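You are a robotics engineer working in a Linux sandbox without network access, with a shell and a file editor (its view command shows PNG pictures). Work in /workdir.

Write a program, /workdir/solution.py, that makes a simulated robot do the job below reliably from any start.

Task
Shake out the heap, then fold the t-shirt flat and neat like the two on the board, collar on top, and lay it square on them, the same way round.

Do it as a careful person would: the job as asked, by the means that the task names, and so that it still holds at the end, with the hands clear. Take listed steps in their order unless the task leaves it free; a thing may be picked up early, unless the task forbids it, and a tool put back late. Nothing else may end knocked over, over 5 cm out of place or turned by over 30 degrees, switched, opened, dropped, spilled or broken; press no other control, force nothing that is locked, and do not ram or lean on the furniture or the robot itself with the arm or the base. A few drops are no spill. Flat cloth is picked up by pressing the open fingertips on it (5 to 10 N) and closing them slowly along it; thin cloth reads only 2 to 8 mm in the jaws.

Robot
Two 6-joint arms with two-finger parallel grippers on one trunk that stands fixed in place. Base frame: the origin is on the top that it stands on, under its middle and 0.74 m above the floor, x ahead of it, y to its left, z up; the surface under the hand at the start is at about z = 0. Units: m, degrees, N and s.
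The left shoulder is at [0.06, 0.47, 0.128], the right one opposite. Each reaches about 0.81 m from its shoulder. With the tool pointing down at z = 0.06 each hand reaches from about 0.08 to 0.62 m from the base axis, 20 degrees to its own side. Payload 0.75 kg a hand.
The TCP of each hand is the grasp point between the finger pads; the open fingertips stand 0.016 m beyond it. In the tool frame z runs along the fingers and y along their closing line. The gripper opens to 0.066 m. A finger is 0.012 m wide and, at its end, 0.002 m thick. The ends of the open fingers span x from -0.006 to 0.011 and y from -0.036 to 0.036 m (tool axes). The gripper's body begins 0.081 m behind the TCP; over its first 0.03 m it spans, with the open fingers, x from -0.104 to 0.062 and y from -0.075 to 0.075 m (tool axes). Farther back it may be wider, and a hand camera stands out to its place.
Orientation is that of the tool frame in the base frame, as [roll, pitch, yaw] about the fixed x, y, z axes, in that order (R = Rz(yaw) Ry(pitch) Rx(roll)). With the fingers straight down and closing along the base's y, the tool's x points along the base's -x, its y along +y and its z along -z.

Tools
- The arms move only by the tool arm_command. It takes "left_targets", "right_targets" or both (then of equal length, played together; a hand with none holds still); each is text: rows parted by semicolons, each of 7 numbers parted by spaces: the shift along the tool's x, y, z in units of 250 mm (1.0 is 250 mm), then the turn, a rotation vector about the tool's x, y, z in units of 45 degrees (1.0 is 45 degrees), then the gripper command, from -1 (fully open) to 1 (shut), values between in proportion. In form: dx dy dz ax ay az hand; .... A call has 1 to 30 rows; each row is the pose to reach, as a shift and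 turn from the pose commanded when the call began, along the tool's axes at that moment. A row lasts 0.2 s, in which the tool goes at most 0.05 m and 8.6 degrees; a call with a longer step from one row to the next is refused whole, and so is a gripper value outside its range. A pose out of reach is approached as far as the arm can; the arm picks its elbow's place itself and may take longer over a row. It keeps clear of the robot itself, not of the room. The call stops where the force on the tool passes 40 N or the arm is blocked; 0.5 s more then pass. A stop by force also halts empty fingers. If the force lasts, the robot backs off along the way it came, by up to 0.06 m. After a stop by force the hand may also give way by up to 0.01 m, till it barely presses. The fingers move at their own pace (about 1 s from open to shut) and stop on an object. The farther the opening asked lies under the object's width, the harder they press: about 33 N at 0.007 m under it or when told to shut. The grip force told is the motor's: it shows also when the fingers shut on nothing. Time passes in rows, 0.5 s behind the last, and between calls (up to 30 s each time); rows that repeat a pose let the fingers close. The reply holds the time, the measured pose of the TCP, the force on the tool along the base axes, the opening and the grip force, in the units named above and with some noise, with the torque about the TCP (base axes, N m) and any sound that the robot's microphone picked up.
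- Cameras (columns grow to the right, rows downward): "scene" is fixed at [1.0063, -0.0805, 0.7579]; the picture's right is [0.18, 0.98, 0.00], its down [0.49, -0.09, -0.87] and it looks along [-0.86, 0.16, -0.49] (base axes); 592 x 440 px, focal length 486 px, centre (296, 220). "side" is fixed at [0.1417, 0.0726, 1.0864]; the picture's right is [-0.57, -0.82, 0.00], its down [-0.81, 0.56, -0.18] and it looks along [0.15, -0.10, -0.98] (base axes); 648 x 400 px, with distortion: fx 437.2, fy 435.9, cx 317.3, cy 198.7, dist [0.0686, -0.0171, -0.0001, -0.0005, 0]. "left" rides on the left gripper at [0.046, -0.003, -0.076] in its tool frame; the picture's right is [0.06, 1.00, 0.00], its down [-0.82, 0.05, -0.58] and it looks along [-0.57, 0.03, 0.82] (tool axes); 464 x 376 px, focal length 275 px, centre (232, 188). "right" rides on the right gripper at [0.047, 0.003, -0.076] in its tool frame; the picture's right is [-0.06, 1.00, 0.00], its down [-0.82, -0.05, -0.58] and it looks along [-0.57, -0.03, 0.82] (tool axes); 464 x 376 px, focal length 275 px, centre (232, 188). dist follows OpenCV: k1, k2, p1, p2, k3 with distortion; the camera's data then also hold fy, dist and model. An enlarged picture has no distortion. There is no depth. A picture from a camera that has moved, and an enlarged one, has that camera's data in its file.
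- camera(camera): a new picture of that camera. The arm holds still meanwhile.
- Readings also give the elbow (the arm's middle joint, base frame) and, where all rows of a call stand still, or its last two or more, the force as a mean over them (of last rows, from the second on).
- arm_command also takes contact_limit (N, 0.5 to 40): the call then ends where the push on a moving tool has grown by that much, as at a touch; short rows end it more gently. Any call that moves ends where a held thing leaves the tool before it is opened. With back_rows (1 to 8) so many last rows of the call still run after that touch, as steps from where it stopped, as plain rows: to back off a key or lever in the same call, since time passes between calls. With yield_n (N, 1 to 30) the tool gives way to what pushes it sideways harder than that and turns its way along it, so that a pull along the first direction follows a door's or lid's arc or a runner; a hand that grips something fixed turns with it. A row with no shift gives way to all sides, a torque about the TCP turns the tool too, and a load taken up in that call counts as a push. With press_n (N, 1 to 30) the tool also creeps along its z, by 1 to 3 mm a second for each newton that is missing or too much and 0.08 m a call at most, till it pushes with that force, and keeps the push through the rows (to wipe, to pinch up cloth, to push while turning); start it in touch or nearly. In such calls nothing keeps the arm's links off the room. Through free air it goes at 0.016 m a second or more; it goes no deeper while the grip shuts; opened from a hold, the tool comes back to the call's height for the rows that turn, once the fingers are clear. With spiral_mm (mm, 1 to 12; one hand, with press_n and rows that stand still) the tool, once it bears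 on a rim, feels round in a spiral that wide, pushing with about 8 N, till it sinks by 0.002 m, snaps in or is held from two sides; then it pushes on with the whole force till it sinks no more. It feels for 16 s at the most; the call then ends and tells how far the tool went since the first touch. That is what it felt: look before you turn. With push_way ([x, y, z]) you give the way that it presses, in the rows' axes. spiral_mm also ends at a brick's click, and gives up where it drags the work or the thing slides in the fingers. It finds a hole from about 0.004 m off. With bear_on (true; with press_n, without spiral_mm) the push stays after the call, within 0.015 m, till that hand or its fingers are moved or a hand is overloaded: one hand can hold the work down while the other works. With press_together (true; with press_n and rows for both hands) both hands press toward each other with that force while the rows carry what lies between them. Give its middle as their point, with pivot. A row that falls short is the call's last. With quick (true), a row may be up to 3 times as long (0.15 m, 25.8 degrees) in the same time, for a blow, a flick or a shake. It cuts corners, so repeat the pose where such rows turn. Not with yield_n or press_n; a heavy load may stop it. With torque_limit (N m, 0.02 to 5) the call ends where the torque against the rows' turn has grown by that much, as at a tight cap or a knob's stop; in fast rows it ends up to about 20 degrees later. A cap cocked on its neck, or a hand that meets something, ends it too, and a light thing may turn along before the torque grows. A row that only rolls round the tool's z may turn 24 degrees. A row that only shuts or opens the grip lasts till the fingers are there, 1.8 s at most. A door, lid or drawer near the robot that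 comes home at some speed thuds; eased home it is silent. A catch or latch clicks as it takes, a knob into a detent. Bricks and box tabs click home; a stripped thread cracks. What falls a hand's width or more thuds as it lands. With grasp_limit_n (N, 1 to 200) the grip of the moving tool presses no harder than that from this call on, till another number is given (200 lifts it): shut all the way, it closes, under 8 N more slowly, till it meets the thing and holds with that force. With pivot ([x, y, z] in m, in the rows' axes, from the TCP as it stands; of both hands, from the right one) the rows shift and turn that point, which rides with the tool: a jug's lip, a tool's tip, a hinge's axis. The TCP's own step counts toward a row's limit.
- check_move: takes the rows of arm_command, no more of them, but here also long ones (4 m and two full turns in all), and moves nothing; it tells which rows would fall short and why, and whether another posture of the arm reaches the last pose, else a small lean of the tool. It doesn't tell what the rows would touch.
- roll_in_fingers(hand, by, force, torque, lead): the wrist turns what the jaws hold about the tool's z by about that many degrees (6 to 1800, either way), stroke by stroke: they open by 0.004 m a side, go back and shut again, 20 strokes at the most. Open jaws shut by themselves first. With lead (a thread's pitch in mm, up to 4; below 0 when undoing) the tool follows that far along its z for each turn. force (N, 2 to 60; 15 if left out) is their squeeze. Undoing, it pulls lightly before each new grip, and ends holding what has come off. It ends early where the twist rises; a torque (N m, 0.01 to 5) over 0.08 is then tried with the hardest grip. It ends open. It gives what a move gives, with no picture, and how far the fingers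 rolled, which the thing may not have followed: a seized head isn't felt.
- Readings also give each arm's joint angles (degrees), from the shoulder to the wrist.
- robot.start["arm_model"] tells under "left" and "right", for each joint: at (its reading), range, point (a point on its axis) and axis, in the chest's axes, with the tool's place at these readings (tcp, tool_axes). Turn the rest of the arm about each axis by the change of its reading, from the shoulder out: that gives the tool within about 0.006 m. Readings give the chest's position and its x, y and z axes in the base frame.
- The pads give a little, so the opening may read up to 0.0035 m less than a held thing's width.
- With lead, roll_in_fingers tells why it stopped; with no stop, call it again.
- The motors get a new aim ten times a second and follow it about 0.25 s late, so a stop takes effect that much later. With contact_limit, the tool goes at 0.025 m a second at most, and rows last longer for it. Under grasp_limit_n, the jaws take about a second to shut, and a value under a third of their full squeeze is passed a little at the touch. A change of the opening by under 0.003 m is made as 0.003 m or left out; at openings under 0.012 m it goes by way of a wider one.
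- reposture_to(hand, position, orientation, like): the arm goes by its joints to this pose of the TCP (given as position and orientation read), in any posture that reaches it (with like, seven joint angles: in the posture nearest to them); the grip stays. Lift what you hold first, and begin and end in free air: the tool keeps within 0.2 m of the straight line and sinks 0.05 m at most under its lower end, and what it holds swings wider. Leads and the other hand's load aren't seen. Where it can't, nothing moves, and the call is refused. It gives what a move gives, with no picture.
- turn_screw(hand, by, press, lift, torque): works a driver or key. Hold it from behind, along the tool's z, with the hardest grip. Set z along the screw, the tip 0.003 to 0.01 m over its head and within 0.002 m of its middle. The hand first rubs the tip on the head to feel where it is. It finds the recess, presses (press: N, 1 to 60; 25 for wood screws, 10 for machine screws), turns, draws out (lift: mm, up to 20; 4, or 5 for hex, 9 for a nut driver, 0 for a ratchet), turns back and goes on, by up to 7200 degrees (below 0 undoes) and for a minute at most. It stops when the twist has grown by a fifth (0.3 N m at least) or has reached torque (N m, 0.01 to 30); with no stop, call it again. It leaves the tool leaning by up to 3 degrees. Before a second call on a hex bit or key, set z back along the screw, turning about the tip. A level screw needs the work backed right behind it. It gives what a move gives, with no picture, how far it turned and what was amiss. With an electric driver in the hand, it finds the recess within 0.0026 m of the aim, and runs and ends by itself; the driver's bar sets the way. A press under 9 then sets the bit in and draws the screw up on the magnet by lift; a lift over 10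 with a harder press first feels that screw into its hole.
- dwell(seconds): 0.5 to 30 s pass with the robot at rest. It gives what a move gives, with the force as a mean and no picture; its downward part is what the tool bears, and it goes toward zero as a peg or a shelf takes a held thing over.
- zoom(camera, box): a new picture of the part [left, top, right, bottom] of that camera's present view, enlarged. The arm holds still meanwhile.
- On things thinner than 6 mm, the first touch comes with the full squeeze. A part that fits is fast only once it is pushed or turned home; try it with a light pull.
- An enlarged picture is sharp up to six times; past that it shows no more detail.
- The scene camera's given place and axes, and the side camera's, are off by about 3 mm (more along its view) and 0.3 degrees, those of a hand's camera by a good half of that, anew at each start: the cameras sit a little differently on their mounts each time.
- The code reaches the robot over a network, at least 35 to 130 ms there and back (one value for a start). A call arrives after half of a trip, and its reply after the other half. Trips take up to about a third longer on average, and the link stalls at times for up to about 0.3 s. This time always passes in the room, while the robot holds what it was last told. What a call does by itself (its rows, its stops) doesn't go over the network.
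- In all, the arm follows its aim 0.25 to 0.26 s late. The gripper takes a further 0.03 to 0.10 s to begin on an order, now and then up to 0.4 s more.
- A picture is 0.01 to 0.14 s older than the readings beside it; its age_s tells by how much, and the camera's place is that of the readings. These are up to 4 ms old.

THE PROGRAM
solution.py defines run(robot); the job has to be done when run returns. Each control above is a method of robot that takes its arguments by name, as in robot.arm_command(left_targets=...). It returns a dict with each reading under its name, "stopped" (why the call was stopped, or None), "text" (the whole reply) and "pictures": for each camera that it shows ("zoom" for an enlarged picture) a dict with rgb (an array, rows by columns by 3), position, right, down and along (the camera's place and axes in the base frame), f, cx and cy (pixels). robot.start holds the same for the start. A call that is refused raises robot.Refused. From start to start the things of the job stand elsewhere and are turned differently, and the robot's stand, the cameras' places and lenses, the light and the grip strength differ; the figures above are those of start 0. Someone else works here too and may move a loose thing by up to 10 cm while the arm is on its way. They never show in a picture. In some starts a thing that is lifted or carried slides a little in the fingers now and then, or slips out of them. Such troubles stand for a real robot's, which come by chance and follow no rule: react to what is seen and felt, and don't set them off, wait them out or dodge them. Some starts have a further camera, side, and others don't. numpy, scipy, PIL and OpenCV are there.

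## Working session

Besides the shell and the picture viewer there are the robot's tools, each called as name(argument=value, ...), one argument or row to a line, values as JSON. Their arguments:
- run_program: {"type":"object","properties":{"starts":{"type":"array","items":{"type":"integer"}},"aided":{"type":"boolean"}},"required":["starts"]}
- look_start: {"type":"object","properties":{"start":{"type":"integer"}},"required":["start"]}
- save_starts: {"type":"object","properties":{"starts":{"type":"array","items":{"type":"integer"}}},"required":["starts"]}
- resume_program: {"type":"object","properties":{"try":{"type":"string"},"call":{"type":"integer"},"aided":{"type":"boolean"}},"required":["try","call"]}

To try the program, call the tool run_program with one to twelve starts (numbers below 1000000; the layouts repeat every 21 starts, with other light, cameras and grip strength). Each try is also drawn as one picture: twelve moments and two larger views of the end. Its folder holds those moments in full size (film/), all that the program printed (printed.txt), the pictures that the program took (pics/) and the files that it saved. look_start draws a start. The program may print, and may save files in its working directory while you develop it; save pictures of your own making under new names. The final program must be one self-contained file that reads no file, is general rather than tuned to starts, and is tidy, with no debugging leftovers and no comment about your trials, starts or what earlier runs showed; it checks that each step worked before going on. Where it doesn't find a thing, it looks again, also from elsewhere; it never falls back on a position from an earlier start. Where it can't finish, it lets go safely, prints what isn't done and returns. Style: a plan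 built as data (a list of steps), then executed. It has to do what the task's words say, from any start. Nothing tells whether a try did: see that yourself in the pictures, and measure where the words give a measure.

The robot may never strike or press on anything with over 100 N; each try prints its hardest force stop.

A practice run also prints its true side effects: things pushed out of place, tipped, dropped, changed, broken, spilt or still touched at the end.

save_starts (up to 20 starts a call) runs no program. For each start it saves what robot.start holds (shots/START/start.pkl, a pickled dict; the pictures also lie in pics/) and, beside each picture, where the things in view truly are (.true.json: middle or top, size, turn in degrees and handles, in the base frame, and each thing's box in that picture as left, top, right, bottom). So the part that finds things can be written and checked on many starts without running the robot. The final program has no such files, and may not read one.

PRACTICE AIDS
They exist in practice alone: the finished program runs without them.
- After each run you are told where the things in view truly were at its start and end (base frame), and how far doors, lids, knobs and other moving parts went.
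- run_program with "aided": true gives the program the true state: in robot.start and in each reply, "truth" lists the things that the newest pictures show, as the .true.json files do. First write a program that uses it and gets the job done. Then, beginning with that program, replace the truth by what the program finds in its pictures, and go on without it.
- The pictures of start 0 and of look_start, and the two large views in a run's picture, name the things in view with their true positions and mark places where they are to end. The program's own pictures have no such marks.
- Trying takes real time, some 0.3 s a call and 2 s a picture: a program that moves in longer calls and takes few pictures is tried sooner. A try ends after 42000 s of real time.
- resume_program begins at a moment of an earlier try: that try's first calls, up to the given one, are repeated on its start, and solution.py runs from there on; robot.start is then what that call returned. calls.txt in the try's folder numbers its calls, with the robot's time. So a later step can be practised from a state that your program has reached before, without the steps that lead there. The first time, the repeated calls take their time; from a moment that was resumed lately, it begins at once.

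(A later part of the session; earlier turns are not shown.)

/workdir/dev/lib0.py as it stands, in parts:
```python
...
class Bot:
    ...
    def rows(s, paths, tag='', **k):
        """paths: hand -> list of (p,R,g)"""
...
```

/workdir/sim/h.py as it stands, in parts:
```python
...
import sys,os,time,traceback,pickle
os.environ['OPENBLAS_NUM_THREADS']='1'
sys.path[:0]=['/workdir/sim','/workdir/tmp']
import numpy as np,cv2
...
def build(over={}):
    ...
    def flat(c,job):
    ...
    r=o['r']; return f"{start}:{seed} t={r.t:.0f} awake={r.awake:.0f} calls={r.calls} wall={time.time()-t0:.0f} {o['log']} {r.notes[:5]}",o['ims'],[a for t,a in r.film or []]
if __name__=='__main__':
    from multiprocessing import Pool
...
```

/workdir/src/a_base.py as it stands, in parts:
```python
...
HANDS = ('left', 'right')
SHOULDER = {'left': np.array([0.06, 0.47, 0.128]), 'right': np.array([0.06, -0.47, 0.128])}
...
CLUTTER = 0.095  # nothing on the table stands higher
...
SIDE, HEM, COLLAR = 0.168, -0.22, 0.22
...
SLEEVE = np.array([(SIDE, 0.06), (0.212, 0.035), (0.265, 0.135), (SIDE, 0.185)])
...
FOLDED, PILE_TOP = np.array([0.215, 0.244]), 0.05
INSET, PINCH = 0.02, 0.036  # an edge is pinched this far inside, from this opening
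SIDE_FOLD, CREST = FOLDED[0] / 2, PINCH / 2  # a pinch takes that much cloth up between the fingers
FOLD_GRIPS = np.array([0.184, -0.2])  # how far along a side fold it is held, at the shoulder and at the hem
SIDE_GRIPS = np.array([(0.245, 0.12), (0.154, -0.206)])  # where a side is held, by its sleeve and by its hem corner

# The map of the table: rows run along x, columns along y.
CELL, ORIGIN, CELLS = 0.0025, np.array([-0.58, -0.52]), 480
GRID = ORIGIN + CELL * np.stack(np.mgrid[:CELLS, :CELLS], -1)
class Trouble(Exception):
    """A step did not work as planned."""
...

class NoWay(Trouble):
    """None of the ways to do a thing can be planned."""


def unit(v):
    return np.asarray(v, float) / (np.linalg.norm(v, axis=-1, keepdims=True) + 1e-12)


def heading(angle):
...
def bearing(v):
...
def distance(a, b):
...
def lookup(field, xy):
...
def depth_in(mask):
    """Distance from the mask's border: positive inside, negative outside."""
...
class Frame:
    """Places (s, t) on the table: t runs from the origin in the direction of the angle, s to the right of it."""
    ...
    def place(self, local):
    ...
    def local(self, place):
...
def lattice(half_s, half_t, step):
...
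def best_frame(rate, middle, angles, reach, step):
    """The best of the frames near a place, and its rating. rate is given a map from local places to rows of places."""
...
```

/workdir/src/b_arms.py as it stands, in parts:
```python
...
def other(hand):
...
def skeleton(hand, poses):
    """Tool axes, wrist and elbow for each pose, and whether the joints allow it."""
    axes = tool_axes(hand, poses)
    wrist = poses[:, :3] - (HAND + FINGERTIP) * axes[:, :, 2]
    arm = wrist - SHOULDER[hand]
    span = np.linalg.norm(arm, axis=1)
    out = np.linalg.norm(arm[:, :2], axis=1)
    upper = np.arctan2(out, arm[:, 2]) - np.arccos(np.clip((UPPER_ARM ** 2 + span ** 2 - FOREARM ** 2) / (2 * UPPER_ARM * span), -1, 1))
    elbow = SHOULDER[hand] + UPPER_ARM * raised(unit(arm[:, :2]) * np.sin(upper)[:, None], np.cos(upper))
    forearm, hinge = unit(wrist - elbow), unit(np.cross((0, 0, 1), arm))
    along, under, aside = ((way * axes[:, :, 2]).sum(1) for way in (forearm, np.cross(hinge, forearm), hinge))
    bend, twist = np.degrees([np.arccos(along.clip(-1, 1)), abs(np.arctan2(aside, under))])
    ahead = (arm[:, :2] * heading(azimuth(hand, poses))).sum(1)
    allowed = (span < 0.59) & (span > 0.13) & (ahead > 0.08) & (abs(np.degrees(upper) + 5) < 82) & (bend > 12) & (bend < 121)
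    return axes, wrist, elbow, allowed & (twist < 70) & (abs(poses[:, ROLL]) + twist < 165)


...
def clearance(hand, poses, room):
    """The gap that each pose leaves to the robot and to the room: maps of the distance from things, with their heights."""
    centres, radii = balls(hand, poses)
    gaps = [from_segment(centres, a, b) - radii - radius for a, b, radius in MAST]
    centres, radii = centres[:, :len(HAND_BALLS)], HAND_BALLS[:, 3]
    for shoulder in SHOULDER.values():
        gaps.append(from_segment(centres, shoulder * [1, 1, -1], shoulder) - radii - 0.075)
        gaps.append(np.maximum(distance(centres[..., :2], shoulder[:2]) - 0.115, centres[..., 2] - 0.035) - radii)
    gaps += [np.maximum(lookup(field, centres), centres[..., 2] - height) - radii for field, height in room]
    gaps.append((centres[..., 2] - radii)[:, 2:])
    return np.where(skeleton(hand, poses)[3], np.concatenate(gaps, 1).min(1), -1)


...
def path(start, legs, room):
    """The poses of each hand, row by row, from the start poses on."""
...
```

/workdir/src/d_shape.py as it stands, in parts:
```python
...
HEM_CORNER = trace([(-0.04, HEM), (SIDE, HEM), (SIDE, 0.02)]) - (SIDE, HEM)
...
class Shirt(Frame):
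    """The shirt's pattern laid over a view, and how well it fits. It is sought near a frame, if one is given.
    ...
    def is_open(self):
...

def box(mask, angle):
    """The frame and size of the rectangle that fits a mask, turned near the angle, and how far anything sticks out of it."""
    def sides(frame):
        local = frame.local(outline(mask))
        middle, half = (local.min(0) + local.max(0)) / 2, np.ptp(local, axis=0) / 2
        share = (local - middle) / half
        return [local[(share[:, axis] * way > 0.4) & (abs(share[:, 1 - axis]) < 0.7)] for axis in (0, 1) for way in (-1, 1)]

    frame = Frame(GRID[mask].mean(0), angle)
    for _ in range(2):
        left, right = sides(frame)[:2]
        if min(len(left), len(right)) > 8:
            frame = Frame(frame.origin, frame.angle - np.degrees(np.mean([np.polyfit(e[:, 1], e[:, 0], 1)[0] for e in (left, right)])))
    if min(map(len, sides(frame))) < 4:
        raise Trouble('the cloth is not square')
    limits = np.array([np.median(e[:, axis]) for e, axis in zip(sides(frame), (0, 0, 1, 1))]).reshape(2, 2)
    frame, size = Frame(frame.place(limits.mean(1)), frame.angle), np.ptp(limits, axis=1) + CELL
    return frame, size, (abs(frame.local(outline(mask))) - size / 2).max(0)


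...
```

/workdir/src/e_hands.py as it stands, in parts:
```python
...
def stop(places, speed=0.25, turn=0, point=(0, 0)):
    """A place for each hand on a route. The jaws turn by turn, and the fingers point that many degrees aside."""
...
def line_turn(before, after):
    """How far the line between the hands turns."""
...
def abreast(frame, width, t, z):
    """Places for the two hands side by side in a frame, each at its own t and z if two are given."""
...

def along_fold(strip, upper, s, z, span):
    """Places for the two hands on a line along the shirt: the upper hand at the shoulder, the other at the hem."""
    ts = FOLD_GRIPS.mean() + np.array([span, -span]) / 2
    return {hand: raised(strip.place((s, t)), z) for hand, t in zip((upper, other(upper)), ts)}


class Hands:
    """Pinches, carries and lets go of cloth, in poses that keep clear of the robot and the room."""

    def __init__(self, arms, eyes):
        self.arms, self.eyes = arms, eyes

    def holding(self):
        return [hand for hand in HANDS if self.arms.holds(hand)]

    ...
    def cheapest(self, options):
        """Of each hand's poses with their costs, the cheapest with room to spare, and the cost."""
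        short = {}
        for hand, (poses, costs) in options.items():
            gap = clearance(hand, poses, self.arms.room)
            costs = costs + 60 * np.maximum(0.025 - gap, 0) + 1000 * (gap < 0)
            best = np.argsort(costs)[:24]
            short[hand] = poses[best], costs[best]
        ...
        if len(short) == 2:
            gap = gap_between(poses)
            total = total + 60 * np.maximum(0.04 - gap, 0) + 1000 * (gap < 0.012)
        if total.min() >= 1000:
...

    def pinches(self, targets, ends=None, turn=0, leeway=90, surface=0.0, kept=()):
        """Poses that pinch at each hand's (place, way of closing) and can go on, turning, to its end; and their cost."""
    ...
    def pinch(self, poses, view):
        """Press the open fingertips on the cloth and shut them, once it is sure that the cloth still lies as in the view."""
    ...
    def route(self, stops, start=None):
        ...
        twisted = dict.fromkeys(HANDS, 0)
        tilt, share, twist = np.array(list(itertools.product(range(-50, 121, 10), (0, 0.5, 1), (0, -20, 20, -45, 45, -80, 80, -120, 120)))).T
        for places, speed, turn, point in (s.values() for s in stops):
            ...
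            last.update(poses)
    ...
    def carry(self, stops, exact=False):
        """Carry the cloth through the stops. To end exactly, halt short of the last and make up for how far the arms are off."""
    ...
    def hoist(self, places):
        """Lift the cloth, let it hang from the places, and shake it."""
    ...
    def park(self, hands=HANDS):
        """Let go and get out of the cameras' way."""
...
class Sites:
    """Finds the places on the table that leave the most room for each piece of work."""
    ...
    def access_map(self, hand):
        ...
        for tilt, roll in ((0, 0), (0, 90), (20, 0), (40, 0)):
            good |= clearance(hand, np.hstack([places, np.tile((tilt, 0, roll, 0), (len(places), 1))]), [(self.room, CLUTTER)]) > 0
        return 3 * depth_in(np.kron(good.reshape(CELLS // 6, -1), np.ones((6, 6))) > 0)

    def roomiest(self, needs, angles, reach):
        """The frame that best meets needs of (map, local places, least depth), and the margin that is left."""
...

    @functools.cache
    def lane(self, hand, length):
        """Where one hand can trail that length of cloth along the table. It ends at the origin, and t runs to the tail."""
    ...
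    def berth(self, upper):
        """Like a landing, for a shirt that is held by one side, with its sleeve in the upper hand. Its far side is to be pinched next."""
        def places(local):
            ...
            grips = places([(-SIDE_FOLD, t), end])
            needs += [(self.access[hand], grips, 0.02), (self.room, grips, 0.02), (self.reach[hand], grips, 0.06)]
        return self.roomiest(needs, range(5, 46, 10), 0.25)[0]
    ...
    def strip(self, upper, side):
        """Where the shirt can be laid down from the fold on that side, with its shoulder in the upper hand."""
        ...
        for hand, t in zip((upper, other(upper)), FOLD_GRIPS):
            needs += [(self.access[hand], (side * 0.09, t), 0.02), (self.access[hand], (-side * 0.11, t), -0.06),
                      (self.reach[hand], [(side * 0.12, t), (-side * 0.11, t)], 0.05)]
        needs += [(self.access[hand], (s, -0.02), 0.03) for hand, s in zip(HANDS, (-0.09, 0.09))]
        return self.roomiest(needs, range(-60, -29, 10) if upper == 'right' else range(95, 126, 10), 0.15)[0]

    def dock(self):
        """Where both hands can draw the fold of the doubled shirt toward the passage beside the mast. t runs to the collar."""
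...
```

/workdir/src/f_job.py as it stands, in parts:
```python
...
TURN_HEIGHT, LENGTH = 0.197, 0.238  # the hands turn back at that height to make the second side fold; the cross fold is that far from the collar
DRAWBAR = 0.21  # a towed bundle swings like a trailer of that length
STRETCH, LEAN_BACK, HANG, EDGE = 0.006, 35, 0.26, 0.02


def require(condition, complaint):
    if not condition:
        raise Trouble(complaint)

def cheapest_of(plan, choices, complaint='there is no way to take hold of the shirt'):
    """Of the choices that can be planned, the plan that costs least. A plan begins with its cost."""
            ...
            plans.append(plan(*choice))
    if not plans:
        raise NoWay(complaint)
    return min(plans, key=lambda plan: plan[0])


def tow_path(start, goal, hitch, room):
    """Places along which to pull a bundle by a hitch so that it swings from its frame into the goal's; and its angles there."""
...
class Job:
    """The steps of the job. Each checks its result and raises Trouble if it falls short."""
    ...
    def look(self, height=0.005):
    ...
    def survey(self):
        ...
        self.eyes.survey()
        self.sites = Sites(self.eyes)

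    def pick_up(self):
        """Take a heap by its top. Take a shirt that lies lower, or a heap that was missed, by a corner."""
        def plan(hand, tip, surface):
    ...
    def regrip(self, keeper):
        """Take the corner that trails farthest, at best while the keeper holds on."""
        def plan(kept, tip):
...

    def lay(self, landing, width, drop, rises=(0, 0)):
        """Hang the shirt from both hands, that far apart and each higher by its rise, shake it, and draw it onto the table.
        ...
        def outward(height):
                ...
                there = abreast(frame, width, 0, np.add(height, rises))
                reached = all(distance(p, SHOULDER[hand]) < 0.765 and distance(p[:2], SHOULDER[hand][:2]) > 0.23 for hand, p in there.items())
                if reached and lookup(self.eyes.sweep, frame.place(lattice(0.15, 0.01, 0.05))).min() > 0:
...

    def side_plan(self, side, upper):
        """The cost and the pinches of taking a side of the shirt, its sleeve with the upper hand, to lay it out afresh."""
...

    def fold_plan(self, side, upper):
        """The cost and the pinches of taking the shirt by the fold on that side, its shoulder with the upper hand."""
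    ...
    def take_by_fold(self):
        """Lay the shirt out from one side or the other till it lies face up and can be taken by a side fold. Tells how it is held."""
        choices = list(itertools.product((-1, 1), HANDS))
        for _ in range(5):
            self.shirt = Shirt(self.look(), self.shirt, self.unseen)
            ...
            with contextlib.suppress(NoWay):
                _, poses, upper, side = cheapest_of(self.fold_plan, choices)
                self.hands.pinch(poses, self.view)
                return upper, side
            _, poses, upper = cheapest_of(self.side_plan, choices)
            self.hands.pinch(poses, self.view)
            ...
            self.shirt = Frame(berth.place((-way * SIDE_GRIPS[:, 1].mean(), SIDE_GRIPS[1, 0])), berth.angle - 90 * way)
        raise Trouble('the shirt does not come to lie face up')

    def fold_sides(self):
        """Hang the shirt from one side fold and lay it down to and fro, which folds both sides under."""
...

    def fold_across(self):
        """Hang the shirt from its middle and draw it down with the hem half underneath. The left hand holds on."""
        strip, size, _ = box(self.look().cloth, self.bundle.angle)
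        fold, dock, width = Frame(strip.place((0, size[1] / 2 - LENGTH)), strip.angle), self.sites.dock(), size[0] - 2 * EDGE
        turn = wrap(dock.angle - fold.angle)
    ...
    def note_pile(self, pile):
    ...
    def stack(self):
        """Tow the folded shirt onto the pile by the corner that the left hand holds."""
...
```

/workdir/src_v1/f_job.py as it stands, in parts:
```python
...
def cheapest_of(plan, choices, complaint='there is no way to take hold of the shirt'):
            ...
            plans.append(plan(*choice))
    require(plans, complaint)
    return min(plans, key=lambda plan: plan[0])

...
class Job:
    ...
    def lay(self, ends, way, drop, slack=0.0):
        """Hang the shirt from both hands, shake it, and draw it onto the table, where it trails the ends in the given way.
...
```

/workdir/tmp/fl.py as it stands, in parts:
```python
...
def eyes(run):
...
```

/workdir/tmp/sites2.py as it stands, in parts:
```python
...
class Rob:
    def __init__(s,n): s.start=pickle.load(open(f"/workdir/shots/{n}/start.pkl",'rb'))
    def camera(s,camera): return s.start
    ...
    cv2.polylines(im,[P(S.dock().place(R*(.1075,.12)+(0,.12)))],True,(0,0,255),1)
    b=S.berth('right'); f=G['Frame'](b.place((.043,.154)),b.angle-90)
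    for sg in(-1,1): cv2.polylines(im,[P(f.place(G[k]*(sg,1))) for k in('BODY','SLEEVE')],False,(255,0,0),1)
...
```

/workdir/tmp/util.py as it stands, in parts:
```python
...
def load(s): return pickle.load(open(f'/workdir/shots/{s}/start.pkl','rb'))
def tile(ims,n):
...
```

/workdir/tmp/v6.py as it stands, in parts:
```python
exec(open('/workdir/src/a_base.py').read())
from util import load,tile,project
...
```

View /workdir/tmp/o.png

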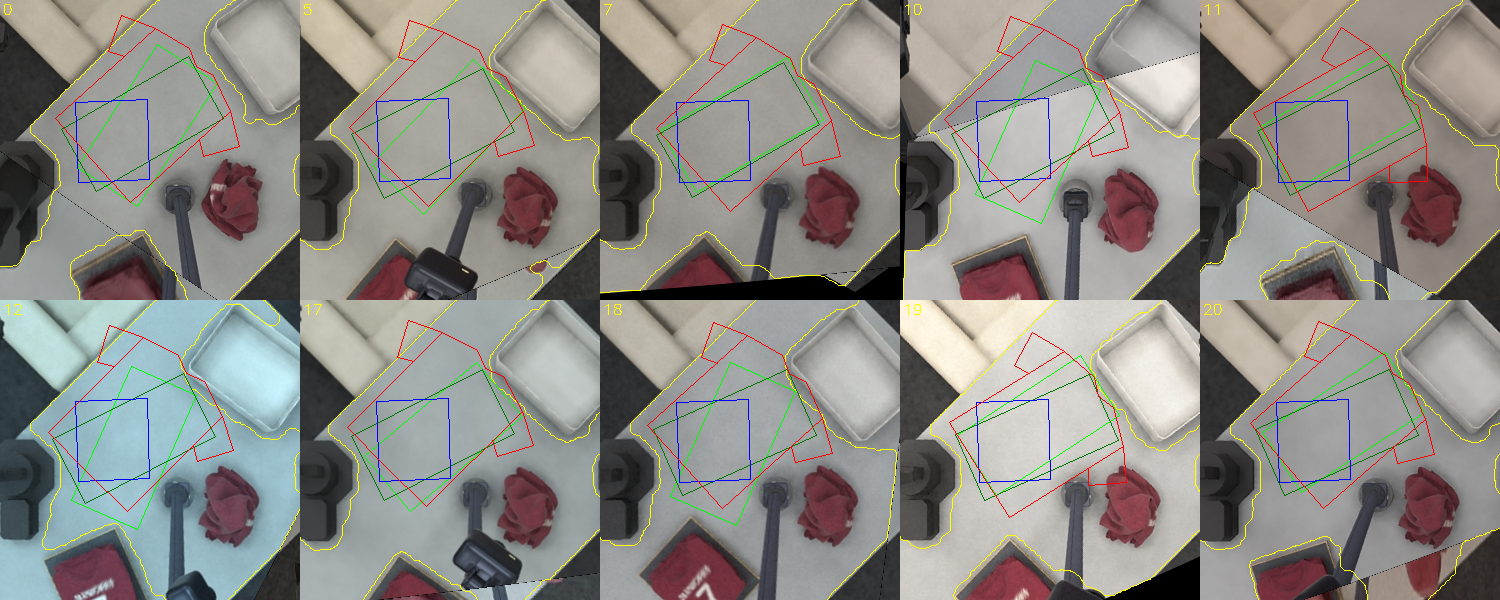

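```bash
cd /workdir; python - <<'E'
def sub(f,a,b):
    s=open(f).read(); assert s.count(a)==1,(f,a,s.count(a)); open(f,'w').write(s.replace(a,b))
f='src/e_hands.py'
sub(f,"(len(places), 1))]), [(self.room, CLUTTER)]) > 0\n        return 3 * depth_in(np.kron(good.reshape(CELLS // 6, -1), np.ones((6, 6))) > 0)",
 "(len(places), 1))]), []) > 0\n        return np.minimum(2 * depth_in(np.kron(good.reshape(CELLS // 6, -1), np.ones((6, 6))) > 0), self.room - 0.015)")
sub(f,"""            needs += [(self.access[hand], grips, 0.02), (self.room, grips, 0.02), (self.reach[hand], grips, 0.06)]""",
"""            needs += [(self.access[hand], grips, 0.01), (self.reach[hand], grips, 0.06)]""")
sub(f,"""(self.access[hand], (side * 0.09, t), 0.02), (self.access[hand], (-side * 0.11, t), -0.06),
""","""(self.access[hand], (side * 0.09, t), 0.01), (self.off_robot, (-side * 0.11, t), 0.14),
""")
sub(f,"(s, -0.02), 0.03)","(s, -0.02), 0.02)")
sub(f,"range(-60, -29, 10) if upper == 'right' else range(95, 126, 10)","range(-60, -19, 10) if upper == 'right' else range(95, 126, 10)")
E
cat > tmp/reh.py <<'E'
"""rehearse all motions of fold stage without cloth"""
import sys,pickle,time,traceback,os; os.environ['OPENBLAS_NUM_THREADS']='1'; sys.path[:0]=['/workdir/sim']
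from h import build
import numpy as np
PILES=[(-.30,.14,29),(-.215,.145,53),(-.22,.17,58),(-.24,.16,37),(-.34,.15,41),(-.27,.21,50),(-.27,.16,28),(-.33,.2,38),(-.27,.086,50),(-.3,.17,56),(-.3,.2,20),(-.3,.16,24),(-.28,.235,25),(-.29,.07,57),(-.24,.157,53),(-.2,.1,50),(-.27,.22,73),(-.34,.19,55),(-.255,.23,48),(-.33,.17,48),(-.31,.22,18)]
class Rob:
    def __init__(s,n): s.start=pickle.load(open(f"/workdir/shots/{n}/start.pkl",'rb'))
    def camera(s,camera): return s.start
def one(n):
    G=build(); out=[]; globals().update({k:G[k] for k in('Frame','HANDS','Trouble')})
    job=G['Job'](Rob(n)); A=job.arms; job.eyes.survey(); job.sites=S=G['Sites'](job.eyes); worst=[9,'']; room0=A.room; rows_n=[0]
    def send(rows,options):
        allr={h:rows.get(h,np.tile(A.aim[h],(len(next(iter(rows.values()))),1))) for h in HANDS}; rows_n[0]+=len(allr['left'])+1.5
        for nm,g in [(h,G['clearance'](h,rows[h],A.room)) for h in rows]+[('gap',G['gap_between'](allr))]:
            if g.min()<worst[0]: p=allr.get(nm,allr['left'])[g.argmin()]; worst[:]=g.min(),f"{nm[0]}:{[f.name for f in traceback.extract_stack()[-4:-2]]}{p[:3].round(2)}{p[3:6].round().astype(int)}".replace("'",'')
        for h,p in rows.items(): A.aim[h]=p[-1].copy()
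    A.send=send; A.measured=lambda h:A.aim[h]; A.holds=lambda h:A.aim[h][6]==0; job.eyes.has_moved=lambda *a:False; job.eyes.look=lambda *a:type('V',(),{'cloth':0})
    job.view=None
    for upper in('right','left'):
        way=1 if upper=='right' else -1; stage='berth'; worst[:]=9,''; A.room=room0; rows_n[0]=0
        try:
            job.hands.park(); b=S.berth(upper); f=Frame(b.place((way*.043,.154)),b.angle-90*way)
            class Sh(Frame):
                face_up=True
                def side_fold(s,side): return s.place([(side*.1075,.184),(side*.1075,-.2)]),0 if side==-way else 9
                def sleeve_tip(s,side): return G['Tip'](s.place((side*.245,.12)),(0,0))
                def hem_corner(s,side): return G['Tip'](s.place((side*.154,-.206)),(0,0))
            job.shirt=Sh(f.origin,f.angle); c,poses,_=job.side_plan(-way,upper); job.hands.pinch(poses,None)
            job.lay(b,.326,.42,[.091*(h==upper) for h in HANDS]); job.hands.park()
            stage='zpinch'; c,poses,*_=job.fold_plan(-way,upper)
            def take(): job.hands.pinch(poses,None); return upper,-way
            job.take_by_fold=take; st=S.strip(upper,-way); G['box']=lambda m,a:(st,np.array([.215,.44]) if abs(a-st.angle)<.01 else np.array([.215,.244]),np.zeros(2))
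            stage='z'; job.fold_sides(); x,y,a=PILES[n%21]; job.note_pile(Frame((x,y),a))
            stage='across'; job.fold_across(); stage='stack'; p,an=G['tow_path'](job.bundle,job.pile,job.hitch,S.off_robot/4); job.stack(); job.hands.park()
            out.append(f'ok {worst[0]*1000:.0f}'+(worst[1] if worst[0]<0 else '')+f' a{an[-1]-a:.0f} {rows_n[0]*.2:.0f}s')
        except Trouble as e: out.append(f'FAIL {stage} {e} {[f.name for f in traceback.extract_tb(e.__traceback__)][1:-1]}')
    return f'{n} '+' | '.join(out)
if __name__=='__main__':
    from multiprocessing import Pool
    with Pool(2) as p: print('\n'.join(p.map(one,[int(a) for a in sys.argv[1:]] or range(21),1)))
E
cd tmp; python reh.py 2>&1 | tail -30 | cut -c1-200
```

```text
0 FAIL berth those corners cannot be taken ['side_plan'] | FAIL berth those corners cannot be taken ['side_plan']
1 FAIL berth those corners cannot be taken ['side_plan'] | FAIL berth those corners cannot be taken ['side_plan']
2 FAIL berth those corners cannot be taken ['side_plan'] | FAIL berth those corners cannot be taken ['side_plan']
3 FAIL berth there is no room for the hands ['lay', 'carry', 'route'] | FAIL berth those corners cannot be taken ['side_plan']
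4 FAIL berth there is no room for the hands ['side_plan', 'pinches'] | FAIL berth those corners cannot be taken ['side_plan']
5 FAIL berth those corners cannot be taken ['side_plan'] | FAIL berth those corners cannot be taken ['side_plan']
6 ok 2 a8 57s | FAIL berth those corners cannot be taken ['side_plan']
7 FAIL berth there is no room for the hands ['side_plan', 'pinches'] | FAIL berth those corners cannot be taken ['side_plan']
8 FAIL berth those corners cannot be taken ['side_plan'] | FAIL berth those corners cannot be taken ['side_plan']
9 FAIL berth there is no room for the hands ['side_plan', 'pinches'] | FAIL berth those corners cannot be taken ['side_plan']
10 FAIL berth those corners cannot be taken ['side_plan'] | FAIL berth those corners cannot be taken ['side_plan']
11 FAIL berth there is no room for the hands ['side_plan', 'pinches'] | FAIL berth those corners cannot be taken ['side_plan']
12 FAIL berth those corners cannot be taken ['side_plan'] | FAIL berth those corners cannot be taken ['side_plan']
13 FAIL berth there is no room for the hands ['side_plan', 'pinches'] | FAIL berth those corners cannot be taken ['side_plan']
14 FAIL berth those corners cannot be taken ['side_plan'] | FAIL berth those corners cannot be taken ['side_plan']
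15 FAIL berth those corners cannot be taken ['side_plan'] | FAIL berth those corners cannot be taken ['side_plan']
16 FAIL berth those corners cannot be taken ['side_plan'] | FAIL berth those corners cannot be taken ['side_plan']
17 FAIL berth there is no room for the hands ['side_plan', 'pinches'] | FAIL berth those corners cannot be taken ['side_plan']
18 FAIL berth those corners cannot be taken ['side_plan'] | FAIL berth those corners cannot be taken ['side_plan']
19 FAIL berth those corners cannot be taken ['side_plan'] | FAIL berth those corners cannot be taken ['side_plan']
20 FAIL berth there is no room for the hands ['side_plan', 'pinches'] | FAIL berth those corners cannot be taken ['side_plan']
```

```bash
cd /workdir; python - <<'E'
def sub(f,a,b):
    s=open(f).read(); assert s.count(a)==1,(f,a,s.count(a)); open(f,'w').write(s.replace(a,b))
def cut(f,a,b,new):
    s=open(f).read(); i=s.index(a); j=s.index(b,i) if b else len(s); open(f,'w').write(s[:i]+new+s[j:])
f='src/a_base.py'
cut(f,"SIDE_GRIPS = ","\n# The map","""SLEEVE_GRIPS = np.array([(0.245, 0.12), (0.2, 0.145), (0.15, 0.168)])  # where a side can be held, the best place first
HEM_GRIPS = np.array([(0.154, -0.206), (0.148, -0.15)])
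""")
f='src/e_hands.py'
sub(f,"range(-50, 121, 10), (0, 0.5, 1)","range(-50, 121, 5), (0, 0.5, 1)")
cut(f,'''        """Like a landing, for''',"    @functools.cache\n    def strip",'''        """Where the shirt can be laid out from one side, with that sleeve in the upper hand, so that its far side can be pinched."""
        side, body = (1 if upper == 'right' else -1, 1), lattice(0.16, 0.21, 0.04)
        needs = [(self.off_robot, body, 0), (self.sweep, np.vstack([body, (-0.25, 0.12)]) * side, -0.015)]
        for hand, t, end in zip((upper, other(upper)), FOLD_GRIPS, ((0.2, 0.12), HEM_GRIPS[0])):
            grips = np.array([(-SIDE_FOLD, t), end]) * side
            needs += [(self.access[hand], grips, 0.01), (self.reach[hand], grips, 0.06)]
        return self.roomiest(needs, np.arange(5, 46, 10) - 90 * side[0], 0.15)[0]

''')
f='src/d_shape.py'
sub(f,"    def side_fold(",'''    def side_grip(self, side, grips, index):
        """The place of one of the grips for holding a side. The first is the corner itself, wherever it lies."""
        if index == 0:
            return (self.sleeve_tip(side) if grips is SLEEVE_GRIPS else self.hem_corner(side)).grip
        place = self.place(grips[index] * (side, 1))
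        rim = GRID[abs(self.depth - INSET) < 0.002]
        if distance(rim, place).min() > 0.025:
            raise Trouble('the edge of the shirt is not there')
        return rim[distance(rim, place).argmin()]

    def side_fold(''')
f='src/f_job.py'
sub(f,"< 0.765 and","< 0.76 and")
cut(f,"    def side_plan(","    def fold_plan(",'''    def side_plan(self, side, upper, sleeve, hem):
        """The cost and the pinches of taking a side by those grips, its sleeve with the upper hand, to lay the shirt out afresh."""
        shirt, berth, held = self.shirt, self.sites.berth(upper), 1 if upper == 'right' else -1
        places = {upper: shirt.side_grip(side, SLEEVE_GRIPS, sleeve), other(upper): shirt.side_grip(side, HEM_GRIPS, hem)}
        require(all(lookup(self.eyes.room, place) > 0.005 for place in places.values()), 'those corners cannot be taken')
        grips = {upper: SLEEVE_GRIPS[sleeve], other(upper): HEM_GRIPS[hem]}
        ends = {hand: berth.place(grip * (held, 1)) for hand, grip in grips.items()}
        turn = line_turn(places, ends)
        require(abs(turn) < 125, 'the arms would cross')
        poses, cost = self.hands.pinches({hand: (place, shirt.axes[0]) for hand, place in places.items()}, ends, turn)
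        ends_face_up = shirt.face_up == (side == held)
        return cost + 20 * (not ends_face_up) + 4 * (upper == 'left') + 2 * sleeve + 4 * hem, poses, berth, held, grips

''')
cut(f,"            _, poses, upper = cheapest_of(self.side_plan","        raise Trouble('the shirt does not come",'''            _, poses, self.shirt, held, grips = cheapest_of(self.side_plan, itertools.product((-1, 1), HANDS, range(3), range(2)))
            self.hands.pinch(poses, self.view)
            s, t = np.transpose([grips[hand] for hand in HANDS])
            landing = Frame(self.shirt.place((held * s.min(), t.mean())), self.shirt.angle + 90 * held)
            self.lay(landing, np.ptp(t), s.min() + SLEEVE[:, 0].max(), s - s.min())
''')
sub(f,"        choices = list(itertools.product((-1, 1), HANDS))\n","")
sub(f,"cheapest_of(self.fold_plan, choices)","cheapest_of(self.fold_plan, itertools.product((-1, 1), HANDS))")
f='tmp/reh.py'
sub(f,"b=S.berth(upper); f=Frame(b.place((way*.043,.154)),b.angle-90*way)","f=S.berth(upper); b=Frame(f.place((way*.154,-.043)),f.angle+90*way)")
cut(f,"                def sleeve_tip","            job.lay(","""                def side_grip(s,side,g,i): return s.place(g[i]*(side,1))
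            job.shirt=Sh(f.origin,f.angle); c,poses,_,_,g=G['cheapest_of'](job.side_plan,[(-way,upper,i,j) for i in range(3) for j in range(2)]); job.hands.pinch(poses,None)
            s_,t_=np.transpose([g[h] for h in HANDS]); b=Frame(f.place((way*s_.min(),t_.mean())),f.angle+90*way)
""")
sub(f,"job.lay(b,.326,.42,[.091*(h==upper) for h in HANDS])","job.lay(b,np.ptp(t_),s_.min()+.265,s_-s_.min())")
sub('tmp/sites2.py',"b=S.berth('right'); f=G['Frame'](b.place((.043,.154)),b.angle-90)","f=S.berth('right')")
E
cd tmp; python reh.py 2>&1 | tail -30 | cut -c1-200
```

```text
0 ok -1000r:[look, park][ 0.4  -0.    0.06][  0   0 -51] a9 55s | FAIL across there is no room for the hands ['fold_across', 'pinches']
1 FAIL zpinch there is no room for the hands ['fold_plan', 'pinches'] | FAIL zpinch there is no room for the hands ['fold_plan', 'pinches']
2 FAIL zpinch there is no room for the hands ['fold_plan', 'pinches'] | FAIL across there is no room for the hands ['fold_across', 'carry', 'route']
3 ok -1000l:[one, stack][-0.38  0.17  0.11][-10   2 -75] a4 55s | FAIL across there is no room for the hands ['fold_across', 'carry', 'route']
4 ok -1000r:[look, park][ 0.39 -0.02  0.06][ -5  -8 -46] a-0 56s | FAIL across there is no room for the hands ['fold_across', 'pinches']
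5 FAIL zpinch there is no room for the hands ['fold_plan', 'pinches'] | FAIL zpinch there is no room for the hands ['fold_plan', 'pinches']
6 ok -1000l:[one, stack][-0.41  0.19  0.11][ -5   2 -94] a8 57s | FAIL across there is no room for the hands ['fold_across', 'carry', 'route']
7 FAIL z there is no room for the hands ['fold_sides', 'hoist', 'route'] | FAIL across there is no room for the hands ['fold_across', 'pinches']
8 FAIL zpinch there is no room for the hands ['fold_plan', 'pinches'] | FAIL across there is no room for the hands ['fold_across', 'carry', 'route']
9 FAIL z there is no room for the hands ['fold_sides', 'hoist', 'route'] | FAIL z there is no room for the hands ['fold_sides', 'hoist', 'route']
10 FAIL zpinch there is no room for the hands ['fold_plan', 'pinches'] | FAIL zpinch there is no room for the hands ['fold_plan', 'pinches']
11 FAIL z there is no room for the hands ['fold_sides', 'hoist', 'route'] | FAIL across there is no room for the hands ['fold_across', 'pinches']
12 FAIL zpinch there is no room for the hands ['fold_plan', 'pinches'] | FAIL zpinch there is no room for the hands ['fold_plan', 'pinches']
13 ok -1000r:[look, park][ 0.39 -0.02  0.06][ -5 -16 -46] a5 56s | ok -1000r:[look, park][ 0.4  -0.03  0.06][ -5  -7 -51] a5 59s
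14 FAIL zpinch there is no room for the hands ['fold_plan', 'pinches'] | FAIL across there is no room for the hands ['fold_across', 'carry', 'route']
15 FAIL zpinch there is no room for the hands ['fold_plan', 'pinches'] | FAIL across there is no room for the hands ['fold_across', 'carry', 'route']
16 FAIL z there is no room for the hands ['fold_sides', 'hoist', 'route'] | FAIL zpinch there is no room for the hands ['fold_plan', 'pinches']
17 FAIL zpinch there is no room for the hands ['fold_plan', 'pinches'] | FAIL zpinch there is no room for the hands ['fold_plan', 'pinches']
18 FAIL zpinch there is no room for the hands ['fold_plan', 'pinches'] | FAIL zpinch there is no room for the hands ['fold_plan', 'pinches']
19 FAIL zpinch there is no room for the hands ['fold_plan', 'pinches'] | FAIL zpinch there is no room for the hands ['fold_plan', 'pinches']
20 FAIL z there is no room for the hands ['fold_sides', 'hoist', 'route'] | FAIL z there is no room for the hands ['fold_sides', 'hoist', 'route']
```

```bash
cd /workdir; python - <<'E'
def sub(f,a,b):
    s=open(f).read(); assert s.count(a)==1,(f,a,s.count(a)); open(f,'w').write(s.replace(a,b))
f='src/b_arms.py'
sub(f,"allowed = (span < 0.59) & (span > 0.13)","allowed = (span < 0.604) & (span > 0.13)")
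sub(f,"    return np.where(skeleton(hand, poses)[3], np.concatenate(gaps, 1).min(1), -1)","""    _, wrist, _, allowed = skeleton(hand, poses)
    return np.where(allowed, np.minimum(np.concatenate(gaps, 1).min(1), 0.595 - distance(wrist, SHOULDER[hand])), -1)""")
f='tmp/reh.py'
sub(f,"    job.view=None\n","""    job.view=None; ch=job.hands.cheapest; why=['']
    def ch2(o):
        try: return ch(o)
        except Trouble:
            why[0]=' '.join(f"{h[0]}{p[0,:3].round(2)} {G['clearance'](h,p,A.room).max()*1000:.0f}/{G['clearance'](h,p,[]).max()*1000:.0f} r{abs(p[:,5]).min():.0f}" for h,(p,c) in o.items()); raise
    job.hands.cheapest=ch2
""")
sub(f,"{stage} {e} {[f.name for f in traceback.extract_tb(e.__traceback__)][1:-1]}","{stage} {str(e)[-9:]} {[f.name for f in traceback.extract_tb(e.__traceback__)][-4]} {why[0]}")
E
cd tmp; python reh.py 2>&1 | tail -30 | cut -c1-200
```

```text
0 ok -8r:[fold_across, park][0.04 0.09 0.17][ 5  0 20] a9 55s | FAIL across the hands carry l[0.16 0.05 0.26] 154/160 r4 r[0.31 0.15 0.26] 72/72 r10
1 FAIL zpinch the hands fold_plan r[0.48 0.02 0.  ] -1000/-1000 r56 l[0.24 0.32 0.  ] 15/40 r3 | FAIL across the hands carry l[0.17 0.05 0.26] 154/166 r6 r[0.32 0.15 0.26] 68/68 r9
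2 FAIL zpinch the hands fold_plan r[0.47 0.   0.  ] -8/11 r59 l[0.22 0.29 0.  ] 30/40 r1 | FAIL across the hands carry l[0.18 0.02 0.26] 154/161 r2 r[0.32 0.13 0.26] 82/82 r6
3 ok -8r:[look, park][ 0.4  -0.02  0.17][  5 -14 -67] a4 55s | FAIL across the hands carry l[0.17 0.04 0.26] 154/164 r6 r[0.32 0.14 0.26] 72/72 r9
4 ok -6r:[fold_across, park][0.04 0.09 0.17][ 5  0 19] a-0 56s | FAIL across the hands fold_across l[0.15 0.05 0.  ] 40/40 r65 r[0.3  0.14 0.  ] 29/29 r28
5 FAIL zpinch the hands fold_plan r[0.4  0.04 0.  ] -2/34 r41 l[0.2  0.36 0.  ] 21/39 r3 | FAIL zpinch the hands fold_plan l[0.2  0.35 0.  ] 25/40 r2 r[0.4  0.03 0.  ] -3/34 r42
6 ok -5r:[look, park][ 0.4  -0.03  0.17][  5 -14 -67] a8 57s | FAIL across the hands carry l[0.16 0.03 0.26] 150/153 r4 r[0.31 0.13 0.26] 84/84 r9
7 FAIL z the hands hoist r[ 0.36 -0.    0.48] 94/94 r14 l[0.18 0.34 0.48] -1000/-1000 r8 | FAIL across the hands fold_across l[0.15 0.07 0.  ] 40/40 r67 r[0.3  0.16 0.  ] 24/24 r31
8 FAIL zpinch the hands fold_plan r[0.44 0.02 0.  ] -2/24 r51 l[0.2  0.33 0.  ] 29/40 r5 | FAIL across the hands carry l[0.16 0.04 0.26] 152/158 r1 r[0.31 0.15 0.26] 74/74 r7
9 FAIL z the hands hoist r[ 0.37 -0.    0.48] 87/87 r3 l[0.18 0.34 0.48] -1000/-1000 r5 | FAIL z the hands hoist l[0.18 0.32 0.48] -1000/-1000 r4 r[0.4  0.   0.48] 72/72 r9
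10 FAIL zpinch the hands fold_plan r[0.4  0.04 0.  ] -7/32 r41 l[0.2  0.37 0.  ] 16/39 r5 | FAIL zpinch the hands fold_plan l[0.19 0.36 0.  ] 22/39 r0 r[0.41 0.04 0.  ] -9/29 r45
11 FAIL z the hands hoist r[ 0.35 -0.02  0.48] 107/107 r5 l[0.19 0.34 0.48] -1000/-1000 r12 | FAIL across the hands fold_across l[0.15 0.08 0.  ] 40/40 r69 r[0.31 0.16 0.  ] 24/24 r31
12 FAIL zpinch the hands fold_plan r[0.4  0.05 0.  ] -12/29 r40 l[0.2  0.38 0.  ] 12/38 r7 | FAIL zpinch the hands fold_plan l[0.2  0.37 0.  ] 14/39 r5 r[0.41 0.04 0.  ] -10/30 r41
13 ok -8r:[fold_across, park][0.04 0.09 0.17][ 5  0 20] a5 55s | ok -8r:[fold_across, park][0.04 0.09 0.17][  5   0 157] a5 58s
14 FAIL zpinch the hands fold_plan r[0.46 0.   0.  ] -2/24 r54 l[0.22 0.31 0.  ] 25/40 r5 | FAIL across the hands carry l[0.18 0.03 0.26] 154/164 r3 r[0.32 0.14 0.26] 77/77 r6
15 FAIL zpinch the hands fold_plan r[ 0.48 -0.02  0.  ] -3/22 r58 l[0.25 0.28 0.  ] 22/40 r5 | ok -2r:[fold_across, pinch][0.32 0.12 0.04][  16    9 -150] a13 60s
16 FAIL z the hands hoist r[ 0.35 -0.01  0.48] 99/99 r14 l[0.18 0.34 0.48] -1000/-1000 r8 | FAIL z the hands hoist l[0.17 0.32 0.48] -1000/-1000 r7 r[ 0.39 -0.    0.48] 80/80 r10
17 FAIL zpinch the hands fold_plan r[0.4  0.04 0.  ] -3/34 r41 l[0.2  0.37 0.  ] 16/39 r4 | FAIL zpinch the hands fold_plan l[0.19 0.35 0.  ] 29/39 r2 r[0.39 0.02 0.  ] -4/36 r40
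18 FAIL zpinch the hands fold_plan r[0.43 0.07 0.  ] -6/21 r45 l[0.21 0.38 0.  ] 1/39 r6 | FAIL zpinch the hands fold_plan l[0.21 0.36 0.  ] 24/40 r8 r[0.39 0.02 0.  ] -4/37 r37
19 FAIL zpinch the hands fold_plan r[0.4  0.04 0.  ] -1/34 r41 l[0.2  0.36 0.  ] 16/39 r3 | FAIL z the hands hoist l[0.17 0.34 0.48] -1000/-1000 r2 r[0.38 0.01 0.48] 77/77 r1
20 FAIL z the hands hoist r[ 0.35 -0.    0.48] 95/95 r14 l[0.18 0.34 0.48] -1000/-1000 r8 | FAIL z the hands hoist l[0.18 0.33 0.48] -1000/-1000 r2 r[ 0.38 -0.    0.48] 81/81 r14
```

```bash
cd /workdir
python - <<'E'
def sub(f,a,b):
    s=open(f).read(); assert s.count(a)==1,(f,a,s.count(a)); open(f,'w').write(s.replace(a,b))
def cut(f,a,b,new):
    s=open(f).read(); i=s.index(a); j=s.index(b,i) if b else len(s); open(f,'w').write(s[:i]+new+s[j:])
f='src/e_hands.py'
cut(f,"def along_fold(","class Hands",'''def lengthwise(frame, s, z, span):
    """Places for the two hands on a line along the shirt: the left at the hem, the right at the shoulder."""
    return abreast(Frame(frame.place((s, FOLD_GRIPS.mean())), frame.angle + 90), span, 0, z)


''')
cut(f,"    @functools.cache\n    def berth","    def dock(",'''    def berth(self):
        """Where the shirt can lie flat, its hem toward the left arm, so that its near side can be pinched."""
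        body = lattice(0.16, 0.21, 0.04)
        needs = [(self.off_robot, body, 0), (self.sweep, np.vstack([body, (-0.25, 0.12)]), -0.015)]
        for hand, t, end in zip(HANDS, FOLD_GRIPS, (HEM_GRIPS[0], SLEEVE_GRIPS[1])):
            needs += [(self.access[hand], [(SIDE_FOLD, t), (SIDE_FOLD - 0.04, t), end], 0.02)]
        return self.roomiest(needs, range(-75, -44, 10), 0.15)[0]

    def strip(self):
        """Where the shirt can be laid down from its near side fold, and then be taken by its middle."""
        needs = [(self.room, lattice(0.11, 0.22, 0.04), 0), (self.sweep, (0.13, 0.12), 0),
                 (-self.reach['left'], lattice(0.12, 0.001, 0.04) + (0, -0.2), -0.56)]
        for hand, s, t in zip(HANDS, (-0.09, 0.09), FOLD_GRIPS):
            needs += [(self.access[hand], [(0.09, t), (s, -0.02)], 0.02), (self.reach[hand], (-0.11, t), 0.05)]
        return self.roomiest(needs, range(-60, -19, 10), 0.15)[0]

''')
sub('src/a_base.py',"np.array([0.184, -0.2])  # how far along a side fold it is held, at the shoulder and at the hem","np.array([-0.2, 0.184])  # how far along a side fold it is held, at the hem and at the shoulder")
f='src/d_shape.py'
cut(f,"    def side_fold(","\n\ndef box(",'''    def side_fold(self):
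        """Where to pinch the fold at s > 0, at the hem and at the shoulder, and how little that side looks as it should.
        The fold runs along the side seam, and the print shows where the middle of the chest is."""
        def rate(place):
            return -np.minimum(abs(lookup(self.depth, place(HEM_CORNER))), 0.012).mean(1)

        def edge(s, ts):
            return ts[np.argmax(lookup(self.depth, corner.place(np.column_stack([np.full(len(ts), s), ts]))) > 0)]

        corner, _ = best_frame(rate, self.place((SIDE, HEM)), self.angle + np.arange(-18, 19, 3), 0.048, 0.008)
        corner, rating = best_frame(rate, corner.origin, corner.angle + np.arange(-3, 3.1, 1), 0.008, 0.002)
        chest = corner.local(self.mark)[0]
        lower, upper = SIDE_FOLD - SIDE, SIDE_FOLD + chest
        bottom, top = edge(lower, np.arange(-0.03, 0.06, 0.001)) + INSET, edge(upper, np.arange(0.5, 0.3, -0.001)) - INSET
        flaws = -rating / 0.005, (chest + SIDE) / 0.035, (top - bottom - np.ptp(FOLD_GRIPS) + 0.015) / 0.04
        return corner.place([(lower, bottom), (upper, top)]), np.array(flaws)
''')
f='src/f_job.py'
sub(f,"        self.sites = Sites(self.eyes)\n","        self.sites = Sites(self.eyes)\n        self.berth, self.strip, self.dock = self.sites.berth(), self.sites.strip(), self.sites.dock()\n")
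cut(f,"    def lay(","    def fold_across(",'''    def lay(self, landing, width, drop, rises=(0, 0), tail=1):
        """Hang the shirt from both hands, that far apart and each higher by its rise, shake it, and draw it onto the table.
        It hangs that far down, must not touch too soon, and trails from the landing along t or, with a tail of -1, against it."""
        def aloft(height):
            shifts = itertools.product(np.arange(-0.1, 0.11, 0.02), np.arange(0, 0.3, 0.01), (0, -12, -24))
            for aside, short, turn in sorted(shifts, key=lambda shift: np.abs(shift) @ (1.5, 1, 0.002)):
                frame = Frame(landing.place((aside, tail * (0.42 - short))), landing.angle + turn)
                there = abreast(frame, width, 0, np.add(height, rises))
                reached = all(distance(p, SHOULDER[hand]) < 0.76 and distance(p[:2], SHOULDER[hand][:2]) > 0.23 for hand, p in there.items())
                ahead = frame.local((0, 0))[1] < -0.025
                if reached and ahead and lookup(self.eyes.sweep, frame.place(lattice(0.15, 0.01, 0.05))).min() > -0.025:
                    return there, 0.42 - short
            raise Trouble('there is no room to hang the shirt')

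        self.hands.hoist(aloft(max(drop + 0.04, 0.47))[0])
        start, travel = aloft(drop + 0.02)
        above = abreast(landing, width, 0, np.add(max(drop - 1.05 * travel, 0.06), rises))
        ends = abreast(landing, width, np.multiply(rises, -0.5 * tail), np.add(0.03, np.multiply(rises, tail < 0)))
        self.hands.carry([stop(start, 0.3, line_turn(self.arms.aim, start)), stop(above, 0.25, line_turn(start, above)), stop(ends, 0.2)])
        self.tail, self.unseen = landing, landing.local(GRID)[..., 1] * tail < 0.02

    def spread(self):
        """Change grips, corner by corner, till the shirt lies open."""
        for kept in ('left', 'left', 'right', 'left', 'right'):
            self.regrip(kept)
            width = min(round(distance(self.arms.aim['left'][:3], self.arms.aim['right'][:3]), 2), 0.52)
            self.lay(self.sites.landing(width), width, 0.37 if width > 0.42 else 0.49)
            self.view = self.eyes.look()
            self.shirt = Shirt(self.view, None, self.unseen)
            if self.shirt.is_open():
                return
        raise Trouble('the shirt does not open')

    def hold(self, places, way, ends, leeway=90):
        """The cost and the pinches of taking the shirt at two places, closing that way, to bring them to their ends."""
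        places = dict(zip(HANDS, places))
        require(all(lookup(self.eyes.room, place) > 0.005 for place in places.values()), 'those places are not on the free table')
        turn = line_turn(places, ends)
        require(abs(turn) < 125, 'the arms would cross')
        poses, cost = self.hands.pinches({hand: (place, way) for hand, place in places.items()}, ends, turn, leeway)
        return cost, poses

    def by_side(self, side, tail, hem, sleeve):
        """Plan to lay the shirt in its berth from one side, which ends near the mast if the tail is 1 and far from it if -1."""
        places = self.shirt.side_grip(side, HEM_GRIPS, hem), self.shirt.side_grip(side, SLEEVE_GRIPS, sleeve)
        s, t = np.transpose([HEM_GRIPS[hem], SLEEVE_GRIPS[sleeve]])
        landing = Frame(self.berth.place((s[0] if tail > 0 else -FAR_END, t.mean())), self.berth.angle + 90)
        cost, poses = self.hold(places, self.shirt.axes[0], abreast(landing, np.ptp(t), 0, 0))
        cost += 15 * (self.shirt.face_up != (side == tail)) + INWARD_COST * (tail > 0) + (2 + 10 * (tail > 0)) * sleeve + 4 * hem
        return cost, poses, self.berth, (landing, np.ptp(t), s[0] + SLEEVE[:, 0].max(), s - s[0], tail)

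    def by_hem(self, side):
        """Plan to lay the shirt out from its hem, with the corner on that side in the left hand."""
        width = 2 * HEM_GRIPS[0, 0]
        landing = self.sites.landing(width)
        places = [self.shirt.hem_corner(corner).grip for corner in (side, -side)]
        cost, poses = self.hold(places, self.shirt.axes[1], abreast(landing, width, 0, 0))
        return cost + 30 + 3 * (self.shirt.face_up == (side < 0)), poses, Frame(landing.place((0, 0.17)), landing.angle), (landing, width, 0.43)

    def by_fold(self):
        """The pinches that take the shirt by its side fold, if it lies face up and that side lies flat."""
        require(self.shirt.face_up, 'the shirt lies face down')
        places, flaws = self.shirt.side_fold()
        require(abs(flaws).max() < FLAW, 'its side does not lie flat')
        across = heading(bearing(places[1] - places[0]) + 90)
        return self.hold(places, across, lengthwise(self.strip, SIDE_FOLD, 0, np.ptp(FOLD_GRIPS)), 15)[1]

    def ready(self):
        """Lay the shirt out afresh till it lies face up and can be taken by its side fold."""
        choices = [(Job.by_side, *choice) for choice in itertools.product((-1, 1), (-1, 1), range(2), range(3))]
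        choices += [(Job.by_hem, -1), (Job.by_hem, 1)]
        for _ in range(6):
            self.shirt = Shirt(self.look(), self.shirt, self.unseen)
            require(self.shirt.is_open(), 'the shirt does not lie open')
            with contextlib.suppress(Trouble):
                return self.by_fold()
            _, poses, expected, how = cheapest_of(lambda plan, *choice: plan(self, *choice), choices)
            self.hands.pinch(poses, self.view)
            self.lay(*how)
            self.shirt = expected
        raise Trouble('the shirt does not come to lie face up')

    def fold_sides(self):
        """Hang the shirt from one side fold and lay it down to and fro, which folds both sides under."""
        self.hands.pinch(self.ready(), self.view)
        span = max(distance(self.arms.aim['left'][:3], self.arms.aim['right'][:3]), np.ptp(FOLD_GRIPS)) + STRETCH
        at, back = functools.partial(lengthwise, self.strip, span=span), -LEAN_BACK * self.strip.axes[0]
        self.hands.hoist(at(0.11, 0.48))
        self.hands.carry([stop(at(0.13, 0.385), 0.2)])
        self.hands.carry([stop(at(-SIDE_FOLD, TURN_HEIGHT), 0.15)], exact=True)
        self.hands.carry([stop(at(-0.025, 0.13), 0.15, point=back / 2), stop(at(SIDE_FOLD - CREST, 0.018), 0.15, point=back)], exact=True)
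        self.bundle, self.size, jutting = box(self.look().cloth, self.strip.angle)
        require(abs(self.size[0] - FOLDED[0]) < 0.022 and jutting[0] < 0.02, 'the sides are not folded in neatly')

''')
sub(f,"self.sites.dock(), size[0]","self.dock, size[0]")
sub(f,"STRETCH, LEAN_BACK, HANG, EDGE = 0.006, 35, 0.26, 0.02","STRETCH, LEAN_BACK, HANG, EDGE = 0.006, 35, 0.26, 0.02\nFAR_END, INWARD_COST, FLAW = 0.12, 6, 1")
sub(f,"        raise NoWay(complaint)","        raise Trouble(complaint)")
sub(f,"    if not plans:\n        raise Trouble(complaint)\n","    require(plans, complaint)\n")
cut('src/a_base.py',"class NoWay","def unit(","")
f='tmp/reh.py'
sub(f,"job.eyes.survey(); job.sites=S=G['Sites'](job.eyes);","job.hands.park=lambda *a:0; job.survey(); del job.hands.park; S=job.sites;")
cut(f,"    for upper in(","            stage='z';","""    for tail in(-1,1):
        stage='berth'; worst[:]=9,''; A.room=room0; rows_n[0]=0
        try:
            job.hands.park(); f=job.berth
            class Sh(Frame):
                face_up=True
                def side_fold(s): return s.place([(.1075,-.2),(.1075,.184)]),np.zeros(1)
                def side_grip(s,side,g,i): return s.place(g[i]*(side,1))
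            job.shirt=Sh(f.origin,f.angle); c,poses,_,how=G['cheapest_of'](job.by_side,[(1,tail,i,j) for i in range(2) for j in range(3)]); job.hands.pinch(poses,None)
            job.lay(*how); job.hands.park(); job.shirt=Sh(f.place((-.04*(tail<0),0)),f.angle)
            stage='zpinch'; poses=job.by_fold(); job.ready=lambda:poses; st=job.strip; G['box']=lambda m,a:(st,np.array([.215,.44]) if abs(a-st.angle)<.01 else np.array([.215,.244]),np.zeros(2))
""")
E
cd tmp; python reh.py 2>&1 | tail -30 | cut -c1-200
```

```text
  File "f_job.py", line 121, in lay
  File "f_job.py", line 119, in aloft
Trouble: there is no room to hang the shirt

During handling of the above exception, another exception occurred:

Traceback (most recent call last):
  File "/workdir/tmp/reh.py", line 38, in one
    except Trouble as e: out.append(f'FAIL {stage} {str(e)[-9:]} {[f.name for f in traceback.extract_tb(e.__traceback__)][-4]} {why[0]}')
                                                                  ~~~~~~~~~~~~~~~~~~~~~~~~~~~~~~~~~~~~~~~~~~~~~~~~~~~~~~~^^^^
IndexError: list index out of range
"""

The above exception was the direct cause of the following exception:

Traceback (most recent call last):
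  File "/workdir/tmp/reh.py", line 42, in <module>
    with Pool(2) as p: print('\n'.join(p.map(one,[int(a) for a in sys.argv[1:]] or range(21),1)))
                                       ~~~~~^^^^^^^^^^^^^^^^^^^^^^^^^^^^^^^^^^^^^^^^^^^^^^^^^^^
IndexError: list index out of range
```

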